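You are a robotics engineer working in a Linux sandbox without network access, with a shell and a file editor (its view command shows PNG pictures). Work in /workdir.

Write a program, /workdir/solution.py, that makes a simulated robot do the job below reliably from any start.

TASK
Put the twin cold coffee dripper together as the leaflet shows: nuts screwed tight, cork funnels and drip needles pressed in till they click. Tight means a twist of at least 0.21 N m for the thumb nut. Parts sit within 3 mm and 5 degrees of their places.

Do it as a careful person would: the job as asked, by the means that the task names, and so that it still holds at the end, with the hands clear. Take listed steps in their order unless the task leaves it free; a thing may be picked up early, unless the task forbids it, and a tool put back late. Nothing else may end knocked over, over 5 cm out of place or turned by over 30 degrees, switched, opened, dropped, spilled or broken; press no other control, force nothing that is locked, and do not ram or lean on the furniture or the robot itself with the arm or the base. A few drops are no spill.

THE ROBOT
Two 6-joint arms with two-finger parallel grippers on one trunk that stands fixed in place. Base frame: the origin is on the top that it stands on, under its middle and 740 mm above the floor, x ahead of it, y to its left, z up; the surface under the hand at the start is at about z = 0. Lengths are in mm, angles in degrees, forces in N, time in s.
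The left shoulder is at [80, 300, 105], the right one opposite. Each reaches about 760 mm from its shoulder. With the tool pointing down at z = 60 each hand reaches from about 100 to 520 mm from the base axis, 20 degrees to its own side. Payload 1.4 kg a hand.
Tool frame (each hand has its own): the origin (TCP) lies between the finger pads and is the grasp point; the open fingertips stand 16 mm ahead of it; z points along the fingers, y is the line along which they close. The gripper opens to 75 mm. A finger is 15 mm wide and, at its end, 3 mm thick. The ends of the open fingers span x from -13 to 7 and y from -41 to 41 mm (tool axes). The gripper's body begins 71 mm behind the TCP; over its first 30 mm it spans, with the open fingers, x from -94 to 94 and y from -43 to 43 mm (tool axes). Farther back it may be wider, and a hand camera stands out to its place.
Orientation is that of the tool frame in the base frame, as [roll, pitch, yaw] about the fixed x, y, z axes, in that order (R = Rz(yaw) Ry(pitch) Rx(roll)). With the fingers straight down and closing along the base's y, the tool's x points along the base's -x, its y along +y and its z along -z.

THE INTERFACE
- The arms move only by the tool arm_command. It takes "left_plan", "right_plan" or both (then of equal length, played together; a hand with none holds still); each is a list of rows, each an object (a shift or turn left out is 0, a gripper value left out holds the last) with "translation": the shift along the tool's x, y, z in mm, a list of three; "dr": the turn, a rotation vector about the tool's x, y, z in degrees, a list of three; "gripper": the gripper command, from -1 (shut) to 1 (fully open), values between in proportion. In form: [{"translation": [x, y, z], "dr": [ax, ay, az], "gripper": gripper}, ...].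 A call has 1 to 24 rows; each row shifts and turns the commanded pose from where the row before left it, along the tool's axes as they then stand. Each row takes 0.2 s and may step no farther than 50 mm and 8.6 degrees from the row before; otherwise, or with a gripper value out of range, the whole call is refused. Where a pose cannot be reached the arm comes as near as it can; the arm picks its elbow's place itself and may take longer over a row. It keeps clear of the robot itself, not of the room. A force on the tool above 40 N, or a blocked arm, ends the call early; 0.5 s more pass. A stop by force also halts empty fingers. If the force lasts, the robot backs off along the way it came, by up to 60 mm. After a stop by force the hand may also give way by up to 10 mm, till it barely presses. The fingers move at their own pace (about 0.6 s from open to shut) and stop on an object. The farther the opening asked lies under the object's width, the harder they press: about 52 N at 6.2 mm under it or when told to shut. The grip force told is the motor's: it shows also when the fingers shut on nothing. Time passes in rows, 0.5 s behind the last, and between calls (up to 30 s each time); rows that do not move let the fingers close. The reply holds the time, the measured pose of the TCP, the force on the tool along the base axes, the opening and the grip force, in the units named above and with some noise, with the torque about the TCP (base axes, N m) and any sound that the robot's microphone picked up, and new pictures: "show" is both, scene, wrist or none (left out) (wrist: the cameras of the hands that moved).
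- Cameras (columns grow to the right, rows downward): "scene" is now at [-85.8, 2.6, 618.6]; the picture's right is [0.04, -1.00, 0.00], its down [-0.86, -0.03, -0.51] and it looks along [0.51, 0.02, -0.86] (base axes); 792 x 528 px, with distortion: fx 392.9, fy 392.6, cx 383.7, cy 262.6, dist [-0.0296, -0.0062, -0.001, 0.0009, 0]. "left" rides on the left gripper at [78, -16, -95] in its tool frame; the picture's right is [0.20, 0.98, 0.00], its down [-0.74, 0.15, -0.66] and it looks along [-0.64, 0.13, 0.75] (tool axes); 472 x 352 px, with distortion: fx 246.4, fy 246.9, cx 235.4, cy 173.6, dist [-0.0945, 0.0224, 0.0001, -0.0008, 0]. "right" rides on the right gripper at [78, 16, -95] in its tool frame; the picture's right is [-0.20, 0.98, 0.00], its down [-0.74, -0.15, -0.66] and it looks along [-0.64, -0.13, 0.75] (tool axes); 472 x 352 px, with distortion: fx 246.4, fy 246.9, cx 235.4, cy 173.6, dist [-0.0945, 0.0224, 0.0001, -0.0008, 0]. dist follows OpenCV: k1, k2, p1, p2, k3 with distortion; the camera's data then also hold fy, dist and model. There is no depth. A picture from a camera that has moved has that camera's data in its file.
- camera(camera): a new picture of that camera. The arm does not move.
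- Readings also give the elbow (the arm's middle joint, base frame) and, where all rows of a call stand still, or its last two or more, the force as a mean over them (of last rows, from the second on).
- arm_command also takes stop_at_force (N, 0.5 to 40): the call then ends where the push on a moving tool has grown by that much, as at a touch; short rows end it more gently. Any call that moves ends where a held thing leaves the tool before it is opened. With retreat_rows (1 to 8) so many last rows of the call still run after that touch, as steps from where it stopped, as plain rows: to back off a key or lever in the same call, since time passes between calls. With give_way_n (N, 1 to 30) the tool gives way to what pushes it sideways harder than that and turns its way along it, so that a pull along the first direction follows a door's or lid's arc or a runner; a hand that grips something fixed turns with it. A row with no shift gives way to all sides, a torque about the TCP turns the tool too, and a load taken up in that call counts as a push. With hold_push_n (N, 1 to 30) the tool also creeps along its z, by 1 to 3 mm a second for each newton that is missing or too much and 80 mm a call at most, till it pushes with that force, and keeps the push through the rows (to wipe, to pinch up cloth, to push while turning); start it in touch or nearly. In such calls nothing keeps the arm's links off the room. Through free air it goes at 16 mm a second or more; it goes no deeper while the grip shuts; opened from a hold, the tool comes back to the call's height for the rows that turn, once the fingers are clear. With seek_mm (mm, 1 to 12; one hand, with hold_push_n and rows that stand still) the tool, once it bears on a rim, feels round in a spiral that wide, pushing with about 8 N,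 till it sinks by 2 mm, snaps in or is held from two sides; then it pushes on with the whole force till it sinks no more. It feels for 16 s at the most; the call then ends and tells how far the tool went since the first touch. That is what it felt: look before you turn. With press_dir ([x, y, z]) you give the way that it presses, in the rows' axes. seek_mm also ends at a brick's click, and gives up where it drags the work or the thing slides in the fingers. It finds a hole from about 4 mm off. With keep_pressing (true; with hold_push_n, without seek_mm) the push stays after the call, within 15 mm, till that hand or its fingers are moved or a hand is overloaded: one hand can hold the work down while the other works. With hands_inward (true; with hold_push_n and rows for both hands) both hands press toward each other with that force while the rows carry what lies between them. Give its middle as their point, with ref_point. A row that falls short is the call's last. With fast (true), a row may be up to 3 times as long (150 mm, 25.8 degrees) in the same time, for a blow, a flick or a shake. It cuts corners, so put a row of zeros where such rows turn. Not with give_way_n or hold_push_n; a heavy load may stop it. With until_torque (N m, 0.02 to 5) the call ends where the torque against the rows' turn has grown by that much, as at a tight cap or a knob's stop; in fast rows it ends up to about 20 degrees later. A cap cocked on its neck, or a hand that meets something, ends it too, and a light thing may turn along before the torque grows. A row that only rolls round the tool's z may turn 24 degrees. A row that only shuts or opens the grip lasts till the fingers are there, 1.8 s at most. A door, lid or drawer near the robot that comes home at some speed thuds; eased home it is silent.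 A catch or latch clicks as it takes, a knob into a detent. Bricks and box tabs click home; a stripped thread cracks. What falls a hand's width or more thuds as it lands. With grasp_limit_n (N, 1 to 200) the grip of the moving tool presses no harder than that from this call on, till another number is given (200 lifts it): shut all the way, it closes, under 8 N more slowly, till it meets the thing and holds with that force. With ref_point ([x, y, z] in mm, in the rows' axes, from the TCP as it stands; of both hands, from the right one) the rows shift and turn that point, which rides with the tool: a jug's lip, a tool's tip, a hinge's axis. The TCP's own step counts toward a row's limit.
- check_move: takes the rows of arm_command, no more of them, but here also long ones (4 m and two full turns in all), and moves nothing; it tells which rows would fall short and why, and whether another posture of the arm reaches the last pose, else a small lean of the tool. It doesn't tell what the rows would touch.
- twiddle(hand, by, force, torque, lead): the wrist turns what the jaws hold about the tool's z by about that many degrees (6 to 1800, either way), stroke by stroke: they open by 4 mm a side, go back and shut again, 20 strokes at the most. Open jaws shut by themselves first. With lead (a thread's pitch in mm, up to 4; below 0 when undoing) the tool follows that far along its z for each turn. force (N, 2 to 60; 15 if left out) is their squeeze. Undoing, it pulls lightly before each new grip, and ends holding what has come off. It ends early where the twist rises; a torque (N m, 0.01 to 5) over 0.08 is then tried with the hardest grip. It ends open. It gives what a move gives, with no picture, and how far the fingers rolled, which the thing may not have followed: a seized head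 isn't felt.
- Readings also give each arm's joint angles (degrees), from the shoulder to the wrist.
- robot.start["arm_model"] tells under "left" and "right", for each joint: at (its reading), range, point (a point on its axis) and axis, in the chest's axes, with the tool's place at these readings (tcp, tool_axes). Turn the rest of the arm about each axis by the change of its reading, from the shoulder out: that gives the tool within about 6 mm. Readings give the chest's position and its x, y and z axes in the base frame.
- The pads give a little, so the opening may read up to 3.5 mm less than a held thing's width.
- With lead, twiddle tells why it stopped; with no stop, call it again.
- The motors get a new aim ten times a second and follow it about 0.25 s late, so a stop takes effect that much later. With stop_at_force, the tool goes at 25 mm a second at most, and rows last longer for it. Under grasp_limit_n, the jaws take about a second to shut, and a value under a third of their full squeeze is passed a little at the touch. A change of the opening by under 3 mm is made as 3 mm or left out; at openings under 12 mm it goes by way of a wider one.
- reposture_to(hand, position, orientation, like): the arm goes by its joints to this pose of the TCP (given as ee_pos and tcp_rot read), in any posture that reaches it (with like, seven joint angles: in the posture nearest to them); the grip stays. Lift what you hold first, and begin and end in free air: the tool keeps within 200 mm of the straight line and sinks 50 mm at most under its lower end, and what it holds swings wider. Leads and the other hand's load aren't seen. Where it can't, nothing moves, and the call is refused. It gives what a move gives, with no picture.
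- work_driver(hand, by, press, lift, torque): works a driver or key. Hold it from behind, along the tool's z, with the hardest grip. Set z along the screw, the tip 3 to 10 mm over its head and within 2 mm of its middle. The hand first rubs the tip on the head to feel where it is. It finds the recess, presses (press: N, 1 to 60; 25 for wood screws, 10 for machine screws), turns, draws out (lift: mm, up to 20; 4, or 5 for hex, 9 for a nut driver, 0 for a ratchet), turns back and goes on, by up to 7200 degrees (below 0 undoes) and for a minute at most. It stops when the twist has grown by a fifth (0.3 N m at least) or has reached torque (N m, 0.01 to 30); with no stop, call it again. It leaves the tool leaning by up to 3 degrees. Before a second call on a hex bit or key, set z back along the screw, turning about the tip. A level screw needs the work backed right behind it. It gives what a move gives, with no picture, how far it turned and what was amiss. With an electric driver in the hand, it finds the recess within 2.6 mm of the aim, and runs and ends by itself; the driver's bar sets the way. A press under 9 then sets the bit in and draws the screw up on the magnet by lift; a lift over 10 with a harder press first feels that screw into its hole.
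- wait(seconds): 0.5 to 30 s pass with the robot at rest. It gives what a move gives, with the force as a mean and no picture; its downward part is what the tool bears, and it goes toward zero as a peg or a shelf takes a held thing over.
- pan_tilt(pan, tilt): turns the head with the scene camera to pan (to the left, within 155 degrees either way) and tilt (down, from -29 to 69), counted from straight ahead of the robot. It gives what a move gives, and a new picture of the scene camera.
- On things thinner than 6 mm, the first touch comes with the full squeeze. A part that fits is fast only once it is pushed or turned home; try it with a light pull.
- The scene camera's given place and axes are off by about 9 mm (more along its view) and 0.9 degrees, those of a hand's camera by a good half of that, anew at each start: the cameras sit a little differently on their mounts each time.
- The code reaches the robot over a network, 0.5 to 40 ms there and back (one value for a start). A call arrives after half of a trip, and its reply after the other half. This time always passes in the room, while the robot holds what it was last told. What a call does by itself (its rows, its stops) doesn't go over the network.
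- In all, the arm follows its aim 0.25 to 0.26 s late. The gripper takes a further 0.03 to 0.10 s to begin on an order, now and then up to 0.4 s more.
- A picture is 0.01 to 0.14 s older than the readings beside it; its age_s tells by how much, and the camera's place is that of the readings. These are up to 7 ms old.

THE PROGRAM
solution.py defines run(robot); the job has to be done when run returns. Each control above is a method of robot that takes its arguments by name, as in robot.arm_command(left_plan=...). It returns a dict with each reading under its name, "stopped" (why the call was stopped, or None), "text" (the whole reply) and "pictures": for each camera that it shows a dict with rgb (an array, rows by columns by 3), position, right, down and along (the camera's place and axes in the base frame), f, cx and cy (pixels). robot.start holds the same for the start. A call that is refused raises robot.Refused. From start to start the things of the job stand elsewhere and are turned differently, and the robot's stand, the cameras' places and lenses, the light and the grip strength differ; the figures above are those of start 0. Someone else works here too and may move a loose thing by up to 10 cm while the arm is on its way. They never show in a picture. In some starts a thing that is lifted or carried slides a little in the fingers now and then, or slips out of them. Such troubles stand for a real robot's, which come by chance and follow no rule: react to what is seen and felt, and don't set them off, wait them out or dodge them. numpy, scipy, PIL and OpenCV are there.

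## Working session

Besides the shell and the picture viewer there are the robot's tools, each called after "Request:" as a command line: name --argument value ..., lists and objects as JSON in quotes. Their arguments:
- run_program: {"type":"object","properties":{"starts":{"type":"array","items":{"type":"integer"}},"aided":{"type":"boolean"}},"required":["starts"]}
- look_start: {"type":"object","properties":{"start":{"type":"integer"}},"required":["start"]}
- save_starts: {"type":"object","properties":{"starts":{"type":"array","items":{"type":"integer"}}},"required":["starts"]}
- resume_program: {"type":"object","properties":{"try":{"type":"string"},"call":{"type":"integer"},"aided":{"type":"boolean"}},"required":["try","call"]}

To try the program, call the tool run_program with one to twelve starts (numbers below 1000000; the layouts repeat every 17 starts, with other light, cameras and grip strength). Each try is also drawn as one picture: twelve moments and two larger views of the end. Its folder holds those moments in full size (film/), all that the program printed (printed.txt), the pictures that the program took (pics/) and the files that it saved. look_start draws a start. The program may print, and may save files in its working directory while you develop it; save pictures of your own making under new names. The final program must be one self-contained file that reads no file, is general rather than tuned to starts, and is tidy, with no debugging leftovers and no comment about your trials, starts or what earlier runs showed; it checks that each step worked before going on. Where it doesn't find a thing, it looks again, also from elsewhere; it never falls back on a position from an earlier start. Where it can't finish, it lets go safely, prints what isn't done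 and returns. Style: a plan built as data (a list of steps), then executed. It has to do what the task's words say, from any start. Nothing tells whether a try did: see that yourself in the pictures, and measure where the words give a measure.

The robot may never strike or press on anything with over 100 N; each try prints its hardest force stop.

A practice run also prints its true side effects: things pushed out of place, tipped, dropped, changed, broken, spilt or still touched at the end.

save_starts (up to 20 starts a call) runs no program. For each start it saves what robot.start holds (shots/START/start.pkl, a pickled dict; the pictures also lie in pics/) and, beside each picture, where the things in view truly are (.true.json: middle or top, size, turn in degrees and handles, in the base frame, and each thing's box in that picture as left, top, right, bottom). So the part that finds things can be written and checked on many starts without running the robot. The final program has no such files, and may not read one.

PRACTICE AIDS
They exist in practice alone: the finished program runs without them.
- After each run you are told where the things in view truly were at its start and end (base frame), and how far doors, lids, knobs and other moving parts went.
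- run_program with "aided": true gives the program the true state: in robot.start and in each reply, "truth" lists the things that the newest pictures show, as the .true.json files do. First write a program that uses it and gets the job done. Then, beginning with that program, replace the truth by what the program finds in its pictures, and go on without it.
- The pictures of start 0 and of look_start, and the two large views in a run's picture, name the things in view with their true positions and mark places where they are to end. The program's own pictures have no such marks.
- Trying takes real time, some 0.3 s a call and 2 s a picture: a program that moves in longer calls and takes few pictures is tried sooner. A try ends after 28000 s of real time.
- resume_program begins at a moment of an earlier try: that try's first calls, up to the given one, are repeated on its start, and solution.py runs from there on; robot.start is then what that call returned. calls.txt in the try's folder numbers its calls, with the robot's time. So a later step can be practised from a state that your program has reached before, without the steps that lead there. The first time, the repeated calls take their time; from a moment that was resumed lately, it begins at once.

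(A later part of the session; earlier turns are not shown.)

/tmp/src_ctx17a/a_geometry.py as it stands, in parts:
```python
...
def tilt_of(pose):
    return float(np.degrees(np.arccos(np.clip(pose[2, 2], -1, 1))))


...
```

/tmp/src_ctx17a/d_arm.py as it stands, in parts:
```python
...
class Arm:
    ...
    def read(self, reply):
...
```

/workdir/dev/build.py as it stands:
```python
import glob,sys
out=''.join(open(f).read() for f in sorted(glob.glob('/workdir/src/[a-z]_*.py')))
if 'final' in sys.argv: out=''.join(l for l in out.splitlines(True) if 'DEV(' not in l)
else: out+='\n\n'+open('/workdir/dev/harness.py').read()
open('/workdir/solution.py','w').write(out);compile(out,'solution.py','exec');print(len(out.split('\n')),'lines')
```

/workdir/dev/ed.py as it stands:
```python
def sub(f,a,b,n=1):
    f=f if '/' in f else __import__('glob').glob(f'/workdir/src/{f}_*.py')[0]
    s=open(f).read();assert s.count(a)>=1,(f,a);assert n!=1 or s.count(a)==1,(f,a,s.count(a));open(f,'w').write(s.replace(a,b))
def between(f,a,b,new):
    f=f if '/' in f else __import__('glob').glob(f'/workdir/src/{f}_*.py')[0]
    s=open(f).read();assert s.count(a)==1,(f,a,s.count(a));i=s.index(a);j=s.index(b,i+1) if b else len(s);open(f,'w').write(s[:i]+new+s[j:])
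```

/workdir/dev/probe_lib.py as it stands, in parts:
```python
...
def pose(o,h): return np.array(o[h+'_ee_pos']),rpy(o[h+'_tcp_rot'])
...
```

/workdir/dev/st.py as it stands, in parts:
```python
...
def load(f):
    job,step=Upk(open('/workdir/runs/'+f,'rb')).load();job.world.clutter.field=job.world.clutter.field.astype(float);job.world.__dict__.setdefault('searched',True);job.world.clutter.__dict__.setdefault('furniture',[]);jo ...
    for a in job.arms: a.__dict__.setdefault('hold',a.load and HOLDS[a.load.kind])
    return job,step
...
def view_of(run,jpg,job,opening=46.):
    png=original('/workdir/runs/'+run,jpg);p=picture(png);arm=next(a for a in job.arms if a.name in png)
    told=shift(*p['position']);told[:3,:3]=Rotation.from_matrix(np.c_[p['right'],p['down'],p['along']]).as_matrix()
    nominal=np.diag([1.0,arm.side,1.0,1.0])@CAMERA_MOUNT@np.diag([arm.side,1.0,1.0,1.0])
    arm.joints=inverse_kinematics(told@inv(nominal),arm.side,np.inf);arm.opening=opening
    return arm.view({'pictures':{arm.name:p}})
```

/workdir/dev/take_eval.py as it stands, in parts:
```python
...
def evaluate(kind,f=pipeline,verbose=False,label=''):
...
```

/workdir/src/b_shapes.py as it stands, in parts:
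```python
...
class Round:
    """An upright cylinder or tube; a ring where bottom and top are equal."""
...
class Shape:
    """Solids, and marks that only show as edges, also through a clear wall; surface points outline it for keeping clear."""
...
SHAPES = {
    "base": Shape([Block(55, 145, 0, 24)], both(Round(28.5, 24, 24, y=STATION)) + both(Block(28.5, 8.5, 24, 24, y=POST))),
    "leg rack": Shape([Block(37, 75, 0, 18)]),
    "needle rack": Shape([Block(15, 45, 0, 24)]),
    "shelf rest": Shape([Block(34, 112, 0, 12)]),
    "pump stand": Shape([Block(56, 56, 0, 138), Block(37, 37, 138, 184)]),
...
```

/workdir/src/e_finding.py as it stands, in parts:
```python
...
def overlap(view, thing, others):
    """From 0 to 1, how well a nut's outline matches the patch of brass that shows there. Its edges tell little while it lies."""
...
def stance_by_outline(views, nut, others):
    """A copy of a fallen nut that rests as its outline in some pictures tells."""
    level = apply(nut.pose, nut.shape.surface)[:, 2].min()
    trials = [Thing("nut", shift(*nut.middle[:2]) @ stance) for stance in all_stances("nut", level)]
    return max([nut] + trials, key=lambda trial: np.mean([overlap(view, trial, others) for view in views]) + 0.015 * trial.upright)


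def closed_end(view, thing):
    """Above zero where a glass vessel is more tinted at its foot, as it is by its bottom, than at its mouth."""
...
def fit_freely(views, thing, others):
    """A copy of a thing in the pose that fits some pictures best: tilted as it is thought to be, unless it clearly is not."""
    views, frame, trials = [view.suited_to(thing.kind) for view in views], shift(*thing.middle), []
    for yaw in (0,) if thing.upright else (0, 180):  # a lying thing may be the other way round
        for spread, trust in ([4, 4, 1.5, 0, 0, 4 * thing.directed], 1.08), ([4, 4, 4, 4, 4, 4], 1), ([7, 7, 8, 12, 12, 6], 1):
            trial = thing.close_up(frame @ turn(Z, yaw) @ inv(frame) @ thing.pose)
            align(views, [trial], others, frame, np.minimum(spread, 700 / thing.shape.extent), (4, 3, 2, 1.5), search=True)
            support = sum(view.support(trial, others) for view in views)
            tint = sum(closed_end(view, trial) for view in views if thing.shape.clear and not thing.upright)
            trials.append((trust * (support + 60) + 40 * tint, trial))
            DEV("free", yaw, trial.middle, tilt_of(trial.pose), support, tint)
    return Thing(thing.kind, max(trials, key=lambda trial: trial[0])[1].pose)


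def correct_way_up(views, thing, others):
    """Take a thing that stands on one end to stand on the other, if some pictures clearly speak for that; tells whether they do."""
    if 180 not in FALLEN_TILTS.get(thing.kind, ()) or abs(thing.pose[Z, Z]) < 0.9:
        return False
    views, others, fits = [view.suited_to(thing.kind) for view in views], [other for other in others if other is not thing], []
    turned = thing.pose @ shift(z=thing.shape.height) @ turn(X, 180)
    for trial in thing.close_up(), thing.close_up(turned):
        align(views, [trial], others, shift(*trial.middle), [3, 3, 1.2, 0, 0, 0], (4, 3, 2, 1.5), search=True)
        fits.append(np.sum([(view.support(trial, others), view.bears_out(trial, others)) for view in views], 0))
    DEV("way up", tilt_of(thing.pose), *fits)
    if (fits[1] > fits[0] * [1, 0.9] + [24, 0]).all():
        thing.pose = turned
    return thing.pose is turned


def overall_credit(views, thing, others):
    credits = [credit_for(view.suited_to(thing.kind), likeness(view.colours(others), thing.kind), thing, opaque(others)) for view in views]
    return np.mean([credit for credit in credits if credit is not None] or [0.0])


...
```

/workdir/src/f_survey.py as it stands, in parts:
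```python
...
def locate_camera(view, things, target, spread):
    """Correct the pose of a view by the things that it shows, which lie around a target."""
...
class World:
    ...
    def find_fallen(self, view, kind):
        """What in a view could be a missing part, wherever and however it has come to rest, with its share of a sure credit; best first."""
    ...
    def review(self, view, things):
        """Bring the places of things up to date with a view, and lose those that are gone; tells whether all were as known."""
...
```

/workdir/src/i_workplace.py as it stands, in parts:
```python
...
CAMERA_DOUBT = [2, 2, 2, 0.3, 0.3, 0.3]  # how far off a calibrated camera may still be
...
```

```bash
cd /workdir && export OMP_NUM_THREADS=1 OPENBLAS_NUM_THREADS=1; sed -i 's/fits\[0\] \* \[1, 0.9\] + \[24, 0\]/fits[0] * [1, 0.8] + [24, 0]/' src/e_finding.py; cat > /tmp/n2.py <<'E'
import sys;sys.argv=sys.argv[:1]
exec(open('/workdir/dev/take_eval.py').read())
for R,z,r in [(13.3,4,9),(13.2,6,8)]:
  SHAPES['nut']=Shape([Round(R,z,16),Round(r,0,z)],[Round(3.1,16,16),Round(3.1,0,0)]);evaluate('nut')
E
(python3 /tmp/n2.py > /tmp/n2.txt 2>&1 &) ; cat > /tmp/z.py <<'E'
exec(open('/workdir/dev/st.py').read())
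run='063_start74'
job,step=load(run+'/state_254.pkl');w=job.world
N=['v007_search','v008_examine','v009_examine','v013_search','v014_examine','v015_examine','v016_search','v017_approach','v018_look','v019_search','v020_examine','v021_examine','v028_approach','v029_look']
V={n[:4]:view_of(run,n+'.jpg',job,75.) for n in N}
DEV=lambda *a: a[0] in('fallen','review') and print(*a)
for a,b,c in [('v007','v008','v009'),('v013','v014','v015'),('v019','v020','v021')]:
    f=w.find_fallen(V[a],'nut');views=[V[b],V[c]];others=w.things
    for v in views: locate_camera(v,others,f[0][1].middle,CAMERA_DOUBT)
    t0=time.time();s=stance_by_outline(views,f[0][1],others);print(time.time()-t0,s.middle,tilt_of(s.pose),s.pose[:3,2])
    seen=fit_freely(views,s,others);print(seen.middle,tilt_of(seen.pose),seen.pose[:3,2],overall_credit(views,seen,others))
w.things.append(seen)
for n in ['v017','v018','v028','v029']: w.review(V[n],[seen]);print(seen.pose[:3,2])
E
python3 /tmp/z.py; cat /tmp/n2.txt
```

```text
fallen nut [(np.float64(0.52), array([140.28,  86.72,  12.55]), 90), (np.float64(0.39), array([137.95,  72.52,  12.55]), 90), (np.float64(0.35), array([143.1 ,  75.19,   8.  ]), 0), (np.float64(0.31), array([143.35,  79.76,   8.  ]), 180)]
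0.5912232398986816 [140.28  86.72  12.55] 90.0 [ 0. -1.  0.]
[143.41  80.7   14.79] 89.99999990534238 [-0.07 -1.    0.  ] 0.7503955418169432
fallen nut [(np.float64(0.41), array([143.41,  75.82,   8.  ]), 0), (np.float64(0.36), array([144.75,  76.53,   8.  ]), 180), (np.float64(0.35), array([236.98, 697.27,  12.55]), 90), (np.float64(0.35), array([234.9 , 711.79,  12.55]), 90)]
0.5899741649627686 [143.41  75.82  12.55] 90.0 [ 0. -1.  0.]
[141.59  81.51  13.49] 90.00000019610471 [-0.03 -1.   -0.  ] 0.7696969505912887
fallen nut [(np.float64(0.77), array([140.72,  83.34,  12.55]), 90), (np.float64(0.45), array([140.88,  79.39,   8.  ]), 0), (np.float64(0.41), array([140.47,  76.  ,  12.55]), 90), (np.float64(0.33), array([ 105.28, -167.73,   12.55]), 90)]
0.5968124866485596 [140.72  83.34  12.55] 90.0 [ 0. -1.  0.]
[141.93  80.75  15.74] 89.99999992455817 [-0. -1.  0.] 0.828438360188843
review nut [141.93  88.75  15.74] [-0.11  0.28  0.  ] 0.9198615784058689
[ 0. -1. -0.]
review nut [141.82  89.03  15.74] [-1.04  0.17  0.  ] 0.8938989011056895
[ 0.04 -1.   -0.  ]
review nut [140.79  89.19  15.74] [-1.02  0.69  0.  ] 0.8875290992518313
[ 0. -1. -0.]
review nut [139.77  89.88  15.74] [ 0.38 -0.36  0.  ] 0.8998557173772226
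[-0.04 -1.   -0.  ]
```

```bash
cd /workdir && sleep 20; cat /tmp/n2.txt; python3 dev/build.py
```

```text
nut     n=31 mean [-57.6    6.5   -0.09] sd [117.38  63.75   0.83] med [ 1.29  1.54 -0.13] n>3 12
nut     n=31 mean [-58.85   6.28   0.99] sd [116.8   62.76   0.91] med [0.24 1.44 0.93] n>3 11
2674 lines
```

Request:
resume_program --try "060_start74" --call 221 --aided true

```text
start 74: the program ran to its end; ended at 840 s after 111 calls; force stops 0; side effects: none; picture: runs/064_start74/film.png
truly, at the start (base frame, mm): dripper shelf middle [245.0, -230.0, 17.0], turned -90.0 degrees; dripper leg middle [490.0, -180.0, 76.0], turned -90.0 degrees; coffee flask middle [292.0, 150.0, 36.0], turned -19.0 degrees; grounds cup middle [287.0, 54.0, 34.0], turned 3.0 degrees; mesh filter middle [122.0, -179.0, 30.0], turned -45.0 degrees; water tank middle [461.0, 97.0, 48.0], turned 34.0 degrees; tank lid middle [436.0, -18.0, 8.0], turned 61.0 degrees; dripper leg middle [490.0, -280.0, 76.0], turned -90.0 degrees; coffee flask middle [103.0, -520.0, 36.0], turned 21.0 degrees; grounds cup middle [463.0, -528.0, 34.0], turned 37.0 degrees; mesh filter middle [488.0, -447.0, 30.0], turned 82.0 degrees; water tank middle [633.0, -538.0, 48.0], turned -132.0 degrees; tank lid middle [487.0, -371.0, 8.0], turned 97.0 degrees; cork funnel middle [145.0, 115.0, 8.0], turned -126.0 degrees; thumb nut middle [157.0, -28.0, 8.0], turned 179.0 degrees; drip needle middle [230.0, -417.0, 52.0], turned 90.0 degrees
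truly, at the end (base frame, mm): dripper shelf middle [370.0, -231.0, 131.0], turned -89.0 degrees; dripper leg middle [370.0, -345.0, 80.0], turned -90.0 degrees; coffee flask middle [371.0, -280.0, 55.0], turned -56.0 degrees; grounds cup middle [287.0, 54.0, 34.0], turned 3.0 degrees; mesh filter middle [122.0, -179.0, 30.0], turned -45.0 degrees; water tank middle [461.0, 97.0, 48.0], turned 34.0 degrees; tank lid middle [436.0, -18.0, 8.0], turned 61.0 degrees; dripper leg middle [370.0, -115.0, 80.0], turned -91.0 degrees; coffee flask middle [371.0, -180.0, 55.0], turned 121.0 degrees; grounds cup middle [463.0, -528.0, 34.0], turned 37.0 degrees; mesh filter middle [488.0, -447.0, 30.0], turned 82.0 degrees; water tank middle [633.0, -538.0, 48.0], turned -132.0 degrees; tank lid middle [487.0, -371.0, 8.0], turned 97.0 degrees; cork funnel middle [371.0, -180.0, 92.0], turned 174.0 degrees; thumb nut middle [370.0, -346.0, 150.0], turned 104.0 degrees; drip needle middle [230.0, -417.0, 52.0], turned 90.0 degrees
```

```bash
cd /workdir && grep -v "^  #" runs/064_start74/log.txt | grep -v "^route\|^free\|pic v\|^settle\|^poise" | cut -c1-200 | head -120
```

```text
STEP fit the right nut state_221.pkl sim 0 real 0
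take nut [  69.81 -112.37    0.  ] right 48.49 22.0 140.0 to [ 367.4  -340.53  142.  ] 0.0
review nut [  69.81 -112.37    0.  ] [-0.28 -3.06  0.  ] 0.6
review nut [  69.52 -115.44    0.  ] [ 0.39 -0.94  0.  ] 0.32
way up 0.0 [77.44  1.23] [118.19   1.16]
take nut [  69.52 -115.44   16.  ] left 3.08 147.0 -0.0 to [140.    87.76  16.05] 104.0
review nut [  69.52 -115.44   16.  ] [ 0.72 -2.91  0.  ] 0.61
review filter [ 116.87 -173.75    0.  ] [ 2.06 -5.16  0.  ] 0.67
review nut [  70.24 -118.34   16.  ] [-2.54  1.87  0.  ] 0.55
way up 180.0 [88.68  0.95] [65.01  1.27]
pinpoint [ 0.03 -0.04  0.21]
   truth nut [74.0, -119.0, 8.0] [0.0, 16.0] tilt 180 yaw -109.0 | believed-true [-6.27  2.48] 16.2 tilt 180.0
gripped 26.2 [-0.97 -0.42 -1.93 -0.   -0.34  0.45]
inhand [-0.21 -0.07 -1.66 -0.11 -0.53  0.  ] 49.8 [-0.18  0.14  0.13 -0.17 -4.02 -0.02] 55.51
   truth nut [124.0, -87.0, 119.0] [106.0, 133.0] tilt 162 yaw -111.0 | believed-true [-3.98  2.  ] 21.5 tilt 161.7
bring 18.99 -90.0
inhand [ 0.18 -0.28 -2.17 -0.05  0.34  0.01] 64.76 [ 0.16 -0.23 -3.07  0.05  0.43  0.01] 64.31
   truth nut [145.0, 166.0, 137.0] [118.0, 157.0] tilt 104 yaw 175.0 | believed-true [-5.91  2.06] 21.1 tilt 104.3
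inhand [ 0.2  -0.34 -0.42 -0.1   0.07  0.01] 64.37 [ 0.37 -0.28 -3.22 -0.03  0.1   0.01] 64.78
   truth nut [143.0, 77.0, 41.0] [22.0, 60.0] tilt 105 yaw 174.0 | believed-true [-5.67  2.2 ] 21.4 tilt 104.1
lower [ 2.39 -5.64  1.1  -1.27 -0.45  0.18] -5 -1.5
lost nut [142.39  82.1   16.05]
search ['nut'] [142.39  74.33  15.  ]
fallen nut [(np.float64(0.78), array([141.03,  76.3 ,  12.55]), 90), (np.float64(0.36), array([141.79,  69.73,  12.55]), 90), (np.float64(0.33), array([152.01,  83.16,  12.55]), 90), (np.float64(0.29)
examined nut [141.03  76.3   12.55] [141.02  73.5   14.44] 90.0 0.59
   truth nut [147.0, 74.0, 14.0] [-3.0, 31.0] tilt 90 yaw 178.0 | believed-true [-5.98 -0.5 ] 17.4 tilt 90.0
take nut [140.83  65.5   14.44] left 26.88 49.0 -91.4 to [140.   -36.24   3.57] 28.0
review nut [140.83  65.5   14.44] [0.91 3.79 0.  ] 0.87
review cup [281.01  60.14   0.  ] [ 2.05 -1.51  0.  ] 0.63
review nut [141.74  69.29  14.44] [-2.06 -4.3   0.  ] 0.9
pinpoint [0.07 1.06 0.96]
   truth nut [147.0, 74.0, 14.0] [-3.0, 31.0] tilt 90 yaw 178.0 | believed-true [-6.82  0.04] 18.4 tilt 90.0
gripped 26.2 [-0.9   0.18 -0.97 -0.36 -0.07 -0.1 ]
inhand [ 0.12 -0.1   2.09  0.01 -1.73 -0.  ] 27.17 [ 0.09 -0.09  2.71 -0.01 -9.85 -0.01] 25.93
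   truth nut [150.0, 156.0, 130.0] [113.0, 148.0] tilt 89 yaw 175.0 | believed-true [-5.17 -0.1 ] 19.1 tilt 89.9
bring 9.99 53.47
inhand [-0.23  0.19  2.1  -0.01 -2.37  0.  ] 31.49 [ 0.18  0.01  3.95 -0.03  1.79  0.  ] 30.99
   truth nut [190.0, -25.0, 116.0] [99.0, 132.0] tilt 151 yaw -54.0 | believed-true [-5.13  4.69] 7.0 tilt 28.3
inhand [-1.77  0.27 -1.98  0.    2.23 -0.  ] 31.39 [ 0.21  0.02  3.91 -0.03  1.82  0.  ] 30.64
   truth nut [146.0, -44.0, 41.0] [25.0, 58.0] tilt 151 yaw -54.0 | believed-true [-4.7   3.35] 6.9 tilt 27.9
lower [ 0.   -2.61  0.14 -0.37 -0.41 -0.03] -5 -1.5
lost nut [140.   -38.86   3.57]
search ['nut'] [140.   -42.61  15.  ]
found nut [139.42 -43.17   0.  ] 0.9
take nut [139.42 -43.17   0.  ] right 52.24 22.0 70.0 to [ 367.4  -340.53  142.  ] 0.0
review nut [139.42 -43.17   0.  ] [-1.08 -0.28  0.  ] 0.6
way up 0.0 [77.69  1.27] [124.79   1.37]
take nut [138.34 -43.45  16.  ] left -2.85 147.0 20.0 to [140.    87.76  16.05] 104.0
review nut [138.34 -43.45  16.  ] [ 2.51 -0.06  0.  ] 0.49
way up 180.0 [90.38  0.97] [70.61  1.36]
pinpoint [-0.97  0.13 -0.16]
   truth nut [145.0, -45.0, 8.0] [0.0, 16.0] tilt 180 yaw -57.0 | believed-true [-5.12  1.62] 15.8 tilt 180.0
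gripped 26.2 [-0.62  0.34 -1.02  0.01 -0.05  0.17]
inhand [ 0.27 -0.05  0.06 -0.12 -0.22  0.  ] 47.77 [ 0.3  -0.08 -0.08 -0.08  3.73  0.01] 50.39
   truth nut [191.0, -12.0, 120.0] [110.0, 130.0] tilt 172 yaw -57.0 | believed-true [-3.71  2.91] 18.2 tilt 171.6
bring 19.88 -90.0
inhand [ 0.41 -0.15 -0.41 -0.06  2.59  0.01] 58.72 [ 0.35 -0.04 -0.39 -0.1   4.39  0.01] 56.18
   truth nut [143.0, 166.0, 135.0] [116.0, 153.0] tilt 105 yaw -176.0 | believed-true [-4.4   2.92] 21.3 tilt 104.6
inhand [ 0.38 -0.41  0.67 -0.05  0.46  0.01] 57.81 [ 0.43 -0.41  0.74 -0.   -4.05  0.01] 58.29
   truth nut [144.0, 78.0, 40.0] [22.0, 59.0] tilt 105 yaw -177.0 | believed-true [-6.32  1.82] 21.4 tilt 104.2
lower [ 2.2  -6.88  1.7  -1.59 -0.9  -0.03] -5 -1.5
lost nut [142.23  80.84  16.05]
search ['nut'] [142.23  73.08  15.  ]
fallen nut [(np.float64(0.75), array([142.86,  75.05,  12.55]), 90), (np.float64(0.36), array([143.23,  68.59,  12.55]), 90), (np.float64(0.34), array([142.37,  72.05,   8.  ]), 0), (np.float64(0.23),
examined nut [142.86  75.05  12.55] [144.3   77.17  15.28] 90.0 0.85
   truth nut [148.0, 73.0, 14.0] [-4.0, 32.0] tilt 90 yaw 179.0 | believed-true [-3.7   4.17] 19.3 tilt 90.0
take nut [144.33  85.17  15.28] left 42.22 69.0 -90.21 to [140.   -36.24   3.57] 28.0
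review nut [144.33  85.17  15.28] [-1.12 -1.17  0.  ] 0.84
pinpoint [0.37 0.67 0.92]
   truth nut [148.0, 73.0, 14.0] [-4.0, 32.0] tilt 90 yaw 179.0 | believed-true [-4.42  3.67] 20.2 tilt 90.0
gripped 26.2 [ 0.45  0.46 -0.79  0.01 -0.05 -0.04]
inhand [-1.98 -0.07 -0.95  0.01 -2.23  0.  ] 40.7 [ -2.04  -0.03   1.13   0.21 -12.11   0.05] 46.85
   truth nut [144.0, 69.0, 120.0] [102.0, 137.0] tilt 72 yaw 176.0 | believed-true [-5.34  4.51] 18.3 tilt 71.9
bring 25.98 -90.0
inhand [ 2.02  0.3  -2.24  0.01 -1.57  0.01] 41.13 [ -2.07  -0.    -1.85   0.14 -12.19   0.03] 51.31
   truth nut [143.0, 24.0, 114.0] [99.0, 129.0] tilt 29 yaw 167.0 | believed-true [-4.1   5.92] 12.7 tilt 28.5
SLID [ 0.02  0.58 -1.72] 10.17
inhand [ 1.9  -0.08  0.12  0.1   0.23  0.  ] 52.57 [ 1.98 -0.09 -8.09  0.07  2.47 -0.  ] 24.83
   truth nut [144.0, -49.0, 36.0] [18.0, 53.0] tilt 40 yaw 168.0 | believed-true [-5.74  6.74] 14.5 tilt 28.0
lower [-0.05 -4.78  4.76 -1.04 -0.13 -0.04] -5 -1.5
lost nut [139.96 -41.11   3.57]
search ['nut'] [139.96 -44.87  15.  ]
found nut [139.4  -41.21   0.  ] 0.81
take nut [139.4  -41.21   0.  ] right 52.23 22.0 70.0 to [ 367.4  -340.53  142.  ] 0.0
review nut [139.4  -41.21   0.  ] [-0.26  4.38  0.  ] 0.86
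way up 0.0 [3.49 0.87] [-9.09  0.31]
pinpoint [-0.07 -0.11  0.2 ]
   truth nut [245.0, -41.0, 8.0] [0.0, 16.0] tilt 0 yaw 164.0 | believed-true [-105.93    4.06] 0.2 tilt 0.0
TROUBLE fit the right nut the fingers did not close on the nut
STEP fit the right nut state_313.pkl sim 801.1 real 454
take nut [139.14 -36.83   0.  ] right 53.65 22.0 40.0 to [ 367.4  -340.53  142.  ] 0.0
review nut [139.14 -36.83   0.  ] [17.69 -3.55  0.  ] 0.01
lost nut [139.14 -36.83   0.  ]
review cup [283.06  58.63   0.  ] [-0.19  2.73  0.  ] 0.58
found nut [240.79 -34.44   0.  ] 0.63
take nut [240.79 -34.44   0.  ] right 55.12 22.0 50.0 to [ 367.4  -340.53  142.  ] 0.0
review nut [240.79 -34.44   0.  ] [-0.58 -1.3   0.  ] 0.73
review nut [240.21 -35.74   0.  ] [ 0.28 -0.11  0.  ] 0.48
way up 0.0 [89.07  1.63] [66.75  0.74]
pinpoint [-0.71 -0.51  0.78]
   truth nut [245.0, -41.0, 8.0] [0.0, 16.0] tilt 0 yaw 164.0 | believed-true [-5.22  4.65] 0.8 tilt 0.0
gripped 26.6 [-0.58  0.   -1.25  0.03  0.04  0.1 ]
inhand [-2.32  0.    1.23  0.03  1.53 -0.  ] 37.16 [-2.39  0.06  1.3  -0.06  2.75  0.  ] 36.82
   truth nut [225.0, -68.0, 101.0] [93.0, 110.0] tilt 1 yaw 164.0 | believed-true [-4.94  5.42] 1.5 tilt 1.2
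bring 29.47 -9.75
inhand [-2.23  0.05  1.06 -0.03  0.25 -0.  ] 35.55 [-2.35  0.08  1.24  0.01  2.67 -0.  ] 35.19
   truth nut [358.0, -343.0, 194.0] [186.0, 202.0] tilt 0 yaw 104.0 | believed-true [-2.68  3.65] 0.1 tilt 0.3
inhand [-2.21  0.1   1.1   0.    0.43 -0.  ] 37.61 [-2.35  0.08  1.24  0.01  2.67 -0.  ] 35.92
   truth nut [369.0, -344.0, 174.0] [166.0, 182.0] tilt 1 yaw 104.0 | believed-true [-2.97  3.44] -0.9 tilt 0.4
locate [ 1.06 -0.93 -0.9  -0.06 -0.03  0.11] 0.78 {('leg', -115.0): array([-0.54,  0.6 ]), ('shelf', 0.0): array([ 0.01, -1.34])}
goal [0. 0. 0.] [ 1.08 -1.66 -0.9  -0.06 -0.03  0.38]
lower [-0.54 -0.49  6.81  0.17  0.77 -0.12] 10 12.5
lower [-1.25 -0.06  6.26  0.11  0.28 -0.02] 4 9.0
locate [ 0.25 -0.08  0.23  0.    0.32  0.3 ] 0.83 {('shelf', 0.0): array([-0.24, -0.92])}
VERIFY fit the right nut [-1.5  -1.89  0.4  -0.08  0.82 -0.  ] 0.6 0.61
   truth nut [370.0, -346.0, 150.0] [142.0, 158.0] tilt 0 yaw 104.0 | believed-true [-2.6   5.47] 0.0 tilt 0.0
FINAL [('shelf', [370.0, -231.0, 131.0], 0), ('leg', [370.0, -345.0, 80.0], 0), ('flask', [371.0, -280.0, 55.0], 0), ('cup', [287.0, 54.0, 34.0], 0), ('filter', [122.0, -179.0, 30.0], 0), ('tank', [46
END sim 840.1 real 507 cpu 82 rss 147
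```

```bash
cd /workdir && cat > /tmp/e.py <<'E'
exec(open('/workdir/dev/ed.py').read())
sub('e','''            tint = sum(closed_end(view, trial) for view in views if thing.shape.clear and not thing.upright)
            trials.append((trust * (support + 60) + 40 * tint, trial))
            DEV("free", yaw, trial.middle, tilt_of(trial.pose), support, tint)
''','''            tint = sum(closed_end(view, trial) for view in views if thing.shape.clear and not thing.upright)
            outline = sum(overlap(view, trial, others) for view in views if thing.kind == "nut" and not thing.upright)
            trials.append((trust * (support + 60) + 40 * tint + 300 * outline, trial))
            DEV("free", yaw, trial.middle, tilt_of(trial.pose), support, tint, outline)
''')
E
python3 /tmp/e.py; echo '{}' > dev/conf.txt; python3 dev/build.py; cat dev/sum.py; cat dev/final.py
```

```text
2675 lines
import sys,glob,re
for f in sorted(glob.glob(f'/workdir/runs/{sys.argv[1]}*/log.txt'),key=lambda f:int(re.search(r'start(\d+)',f)[1])):
    L=open(f).read().splitlines();print('==',f.split('/')[-2],L[-1]);step='survey';cnt={}
    for l in L:
        if l.startswith('STEP'): step=' '.join(l.split()[1:-4]).replace('the ','')
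        elif l.startswith(('TROUBLE','lost','SLID','CRASH','  REFUSED','NOTE')): print('   ',step,'|',l[:170])
        elif l.startswith('take') and l.split(']')[-2].split()[-1] in('0.','-0.') or l.startswith('take') and float(l.split()[-1])>5: print('   ',step,'| stage',l[:110])
        elif l.startswith('goal'): cnt[step]=cnt.get(step,0)+1
        elif l.startswith('  #') and 'heard' in l and 'snap' not in l: print('   ',step,'|',l[:150])
    many={k.rsplit(' ',1)[0]:v for k,v in cnt.items() if v>(2 if any(x in k for x in('tank','needle','lid')) else 1)}
    if many: print('    pecks',many)
import glob,re,sys,numpy as np,collections
np.set_printoptions(precision=2,suppress=True,linewidth=200)
Y0=[-30,70,70,270,-80,270,-230,170,70,270,20,-30,70,270,270,170,270]
rows=[]
for f in sorted(sum([glob.glob(f'runs/{p}_start*/log.txt') for p in sys.argv[1:]],[])):
    y0=Y0[int(re.search(r'start(\d+)',f)[1])%17];T=open(f).read();L=T.split('\n')
    fin=[l for l in L if l.startswith('FINAL')]
    if not fin: continue
    fin=eval(fin[0][6:])
    for s,side in((1,'left'),(-1,'right')):
        p={k:np.array(c[:2])-[370,y0+50*s] for k,c,t in fin if abs(c[0]-370)<8 and abs(c[1]-y0-50*s)<8 and c[2]>140}
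        if not all(k in p for k in('cup','tank','lid')): continue
        v={}
        for i,l in enumerate(L):
            m=re.match(r'VERIFY \w+ the '+side+r' (cup|tank|lid|needle)',l)
            if m:
                t=next((x for x in L[i+1:i+3] if 'truth' in x),None)
                if t: v[m[1]]=np.array(eval(re.search(r'\[.*?\]',t)[0])[:2])-[370,y0+50*s]
        seg=T[T.rindex(f'STEP press the {side} needle'):];m=re.search(r'softness (\w+) (\S+) (\S+) (\S+)',seg[:seg.index('STEP',5)])
        print(f[5:16],side[0],'placed cup',v.get('cup'),'tank',v.get('tank'),'| final cup',p['cup'],'tank',p['tank'],'lid',p['lid'],m and m.groups())
        rows.append([*p['cup'],*(p['tank']-p['cup']),*(p['lid']-p['tank']),*p['lid'],*(p['tank']-v['tank'])])
rows=np.array(rows);print('cup, tank-cup, lid-tank, lid, tank moved');print(rows.mean(0));print(rows.std(0))
```

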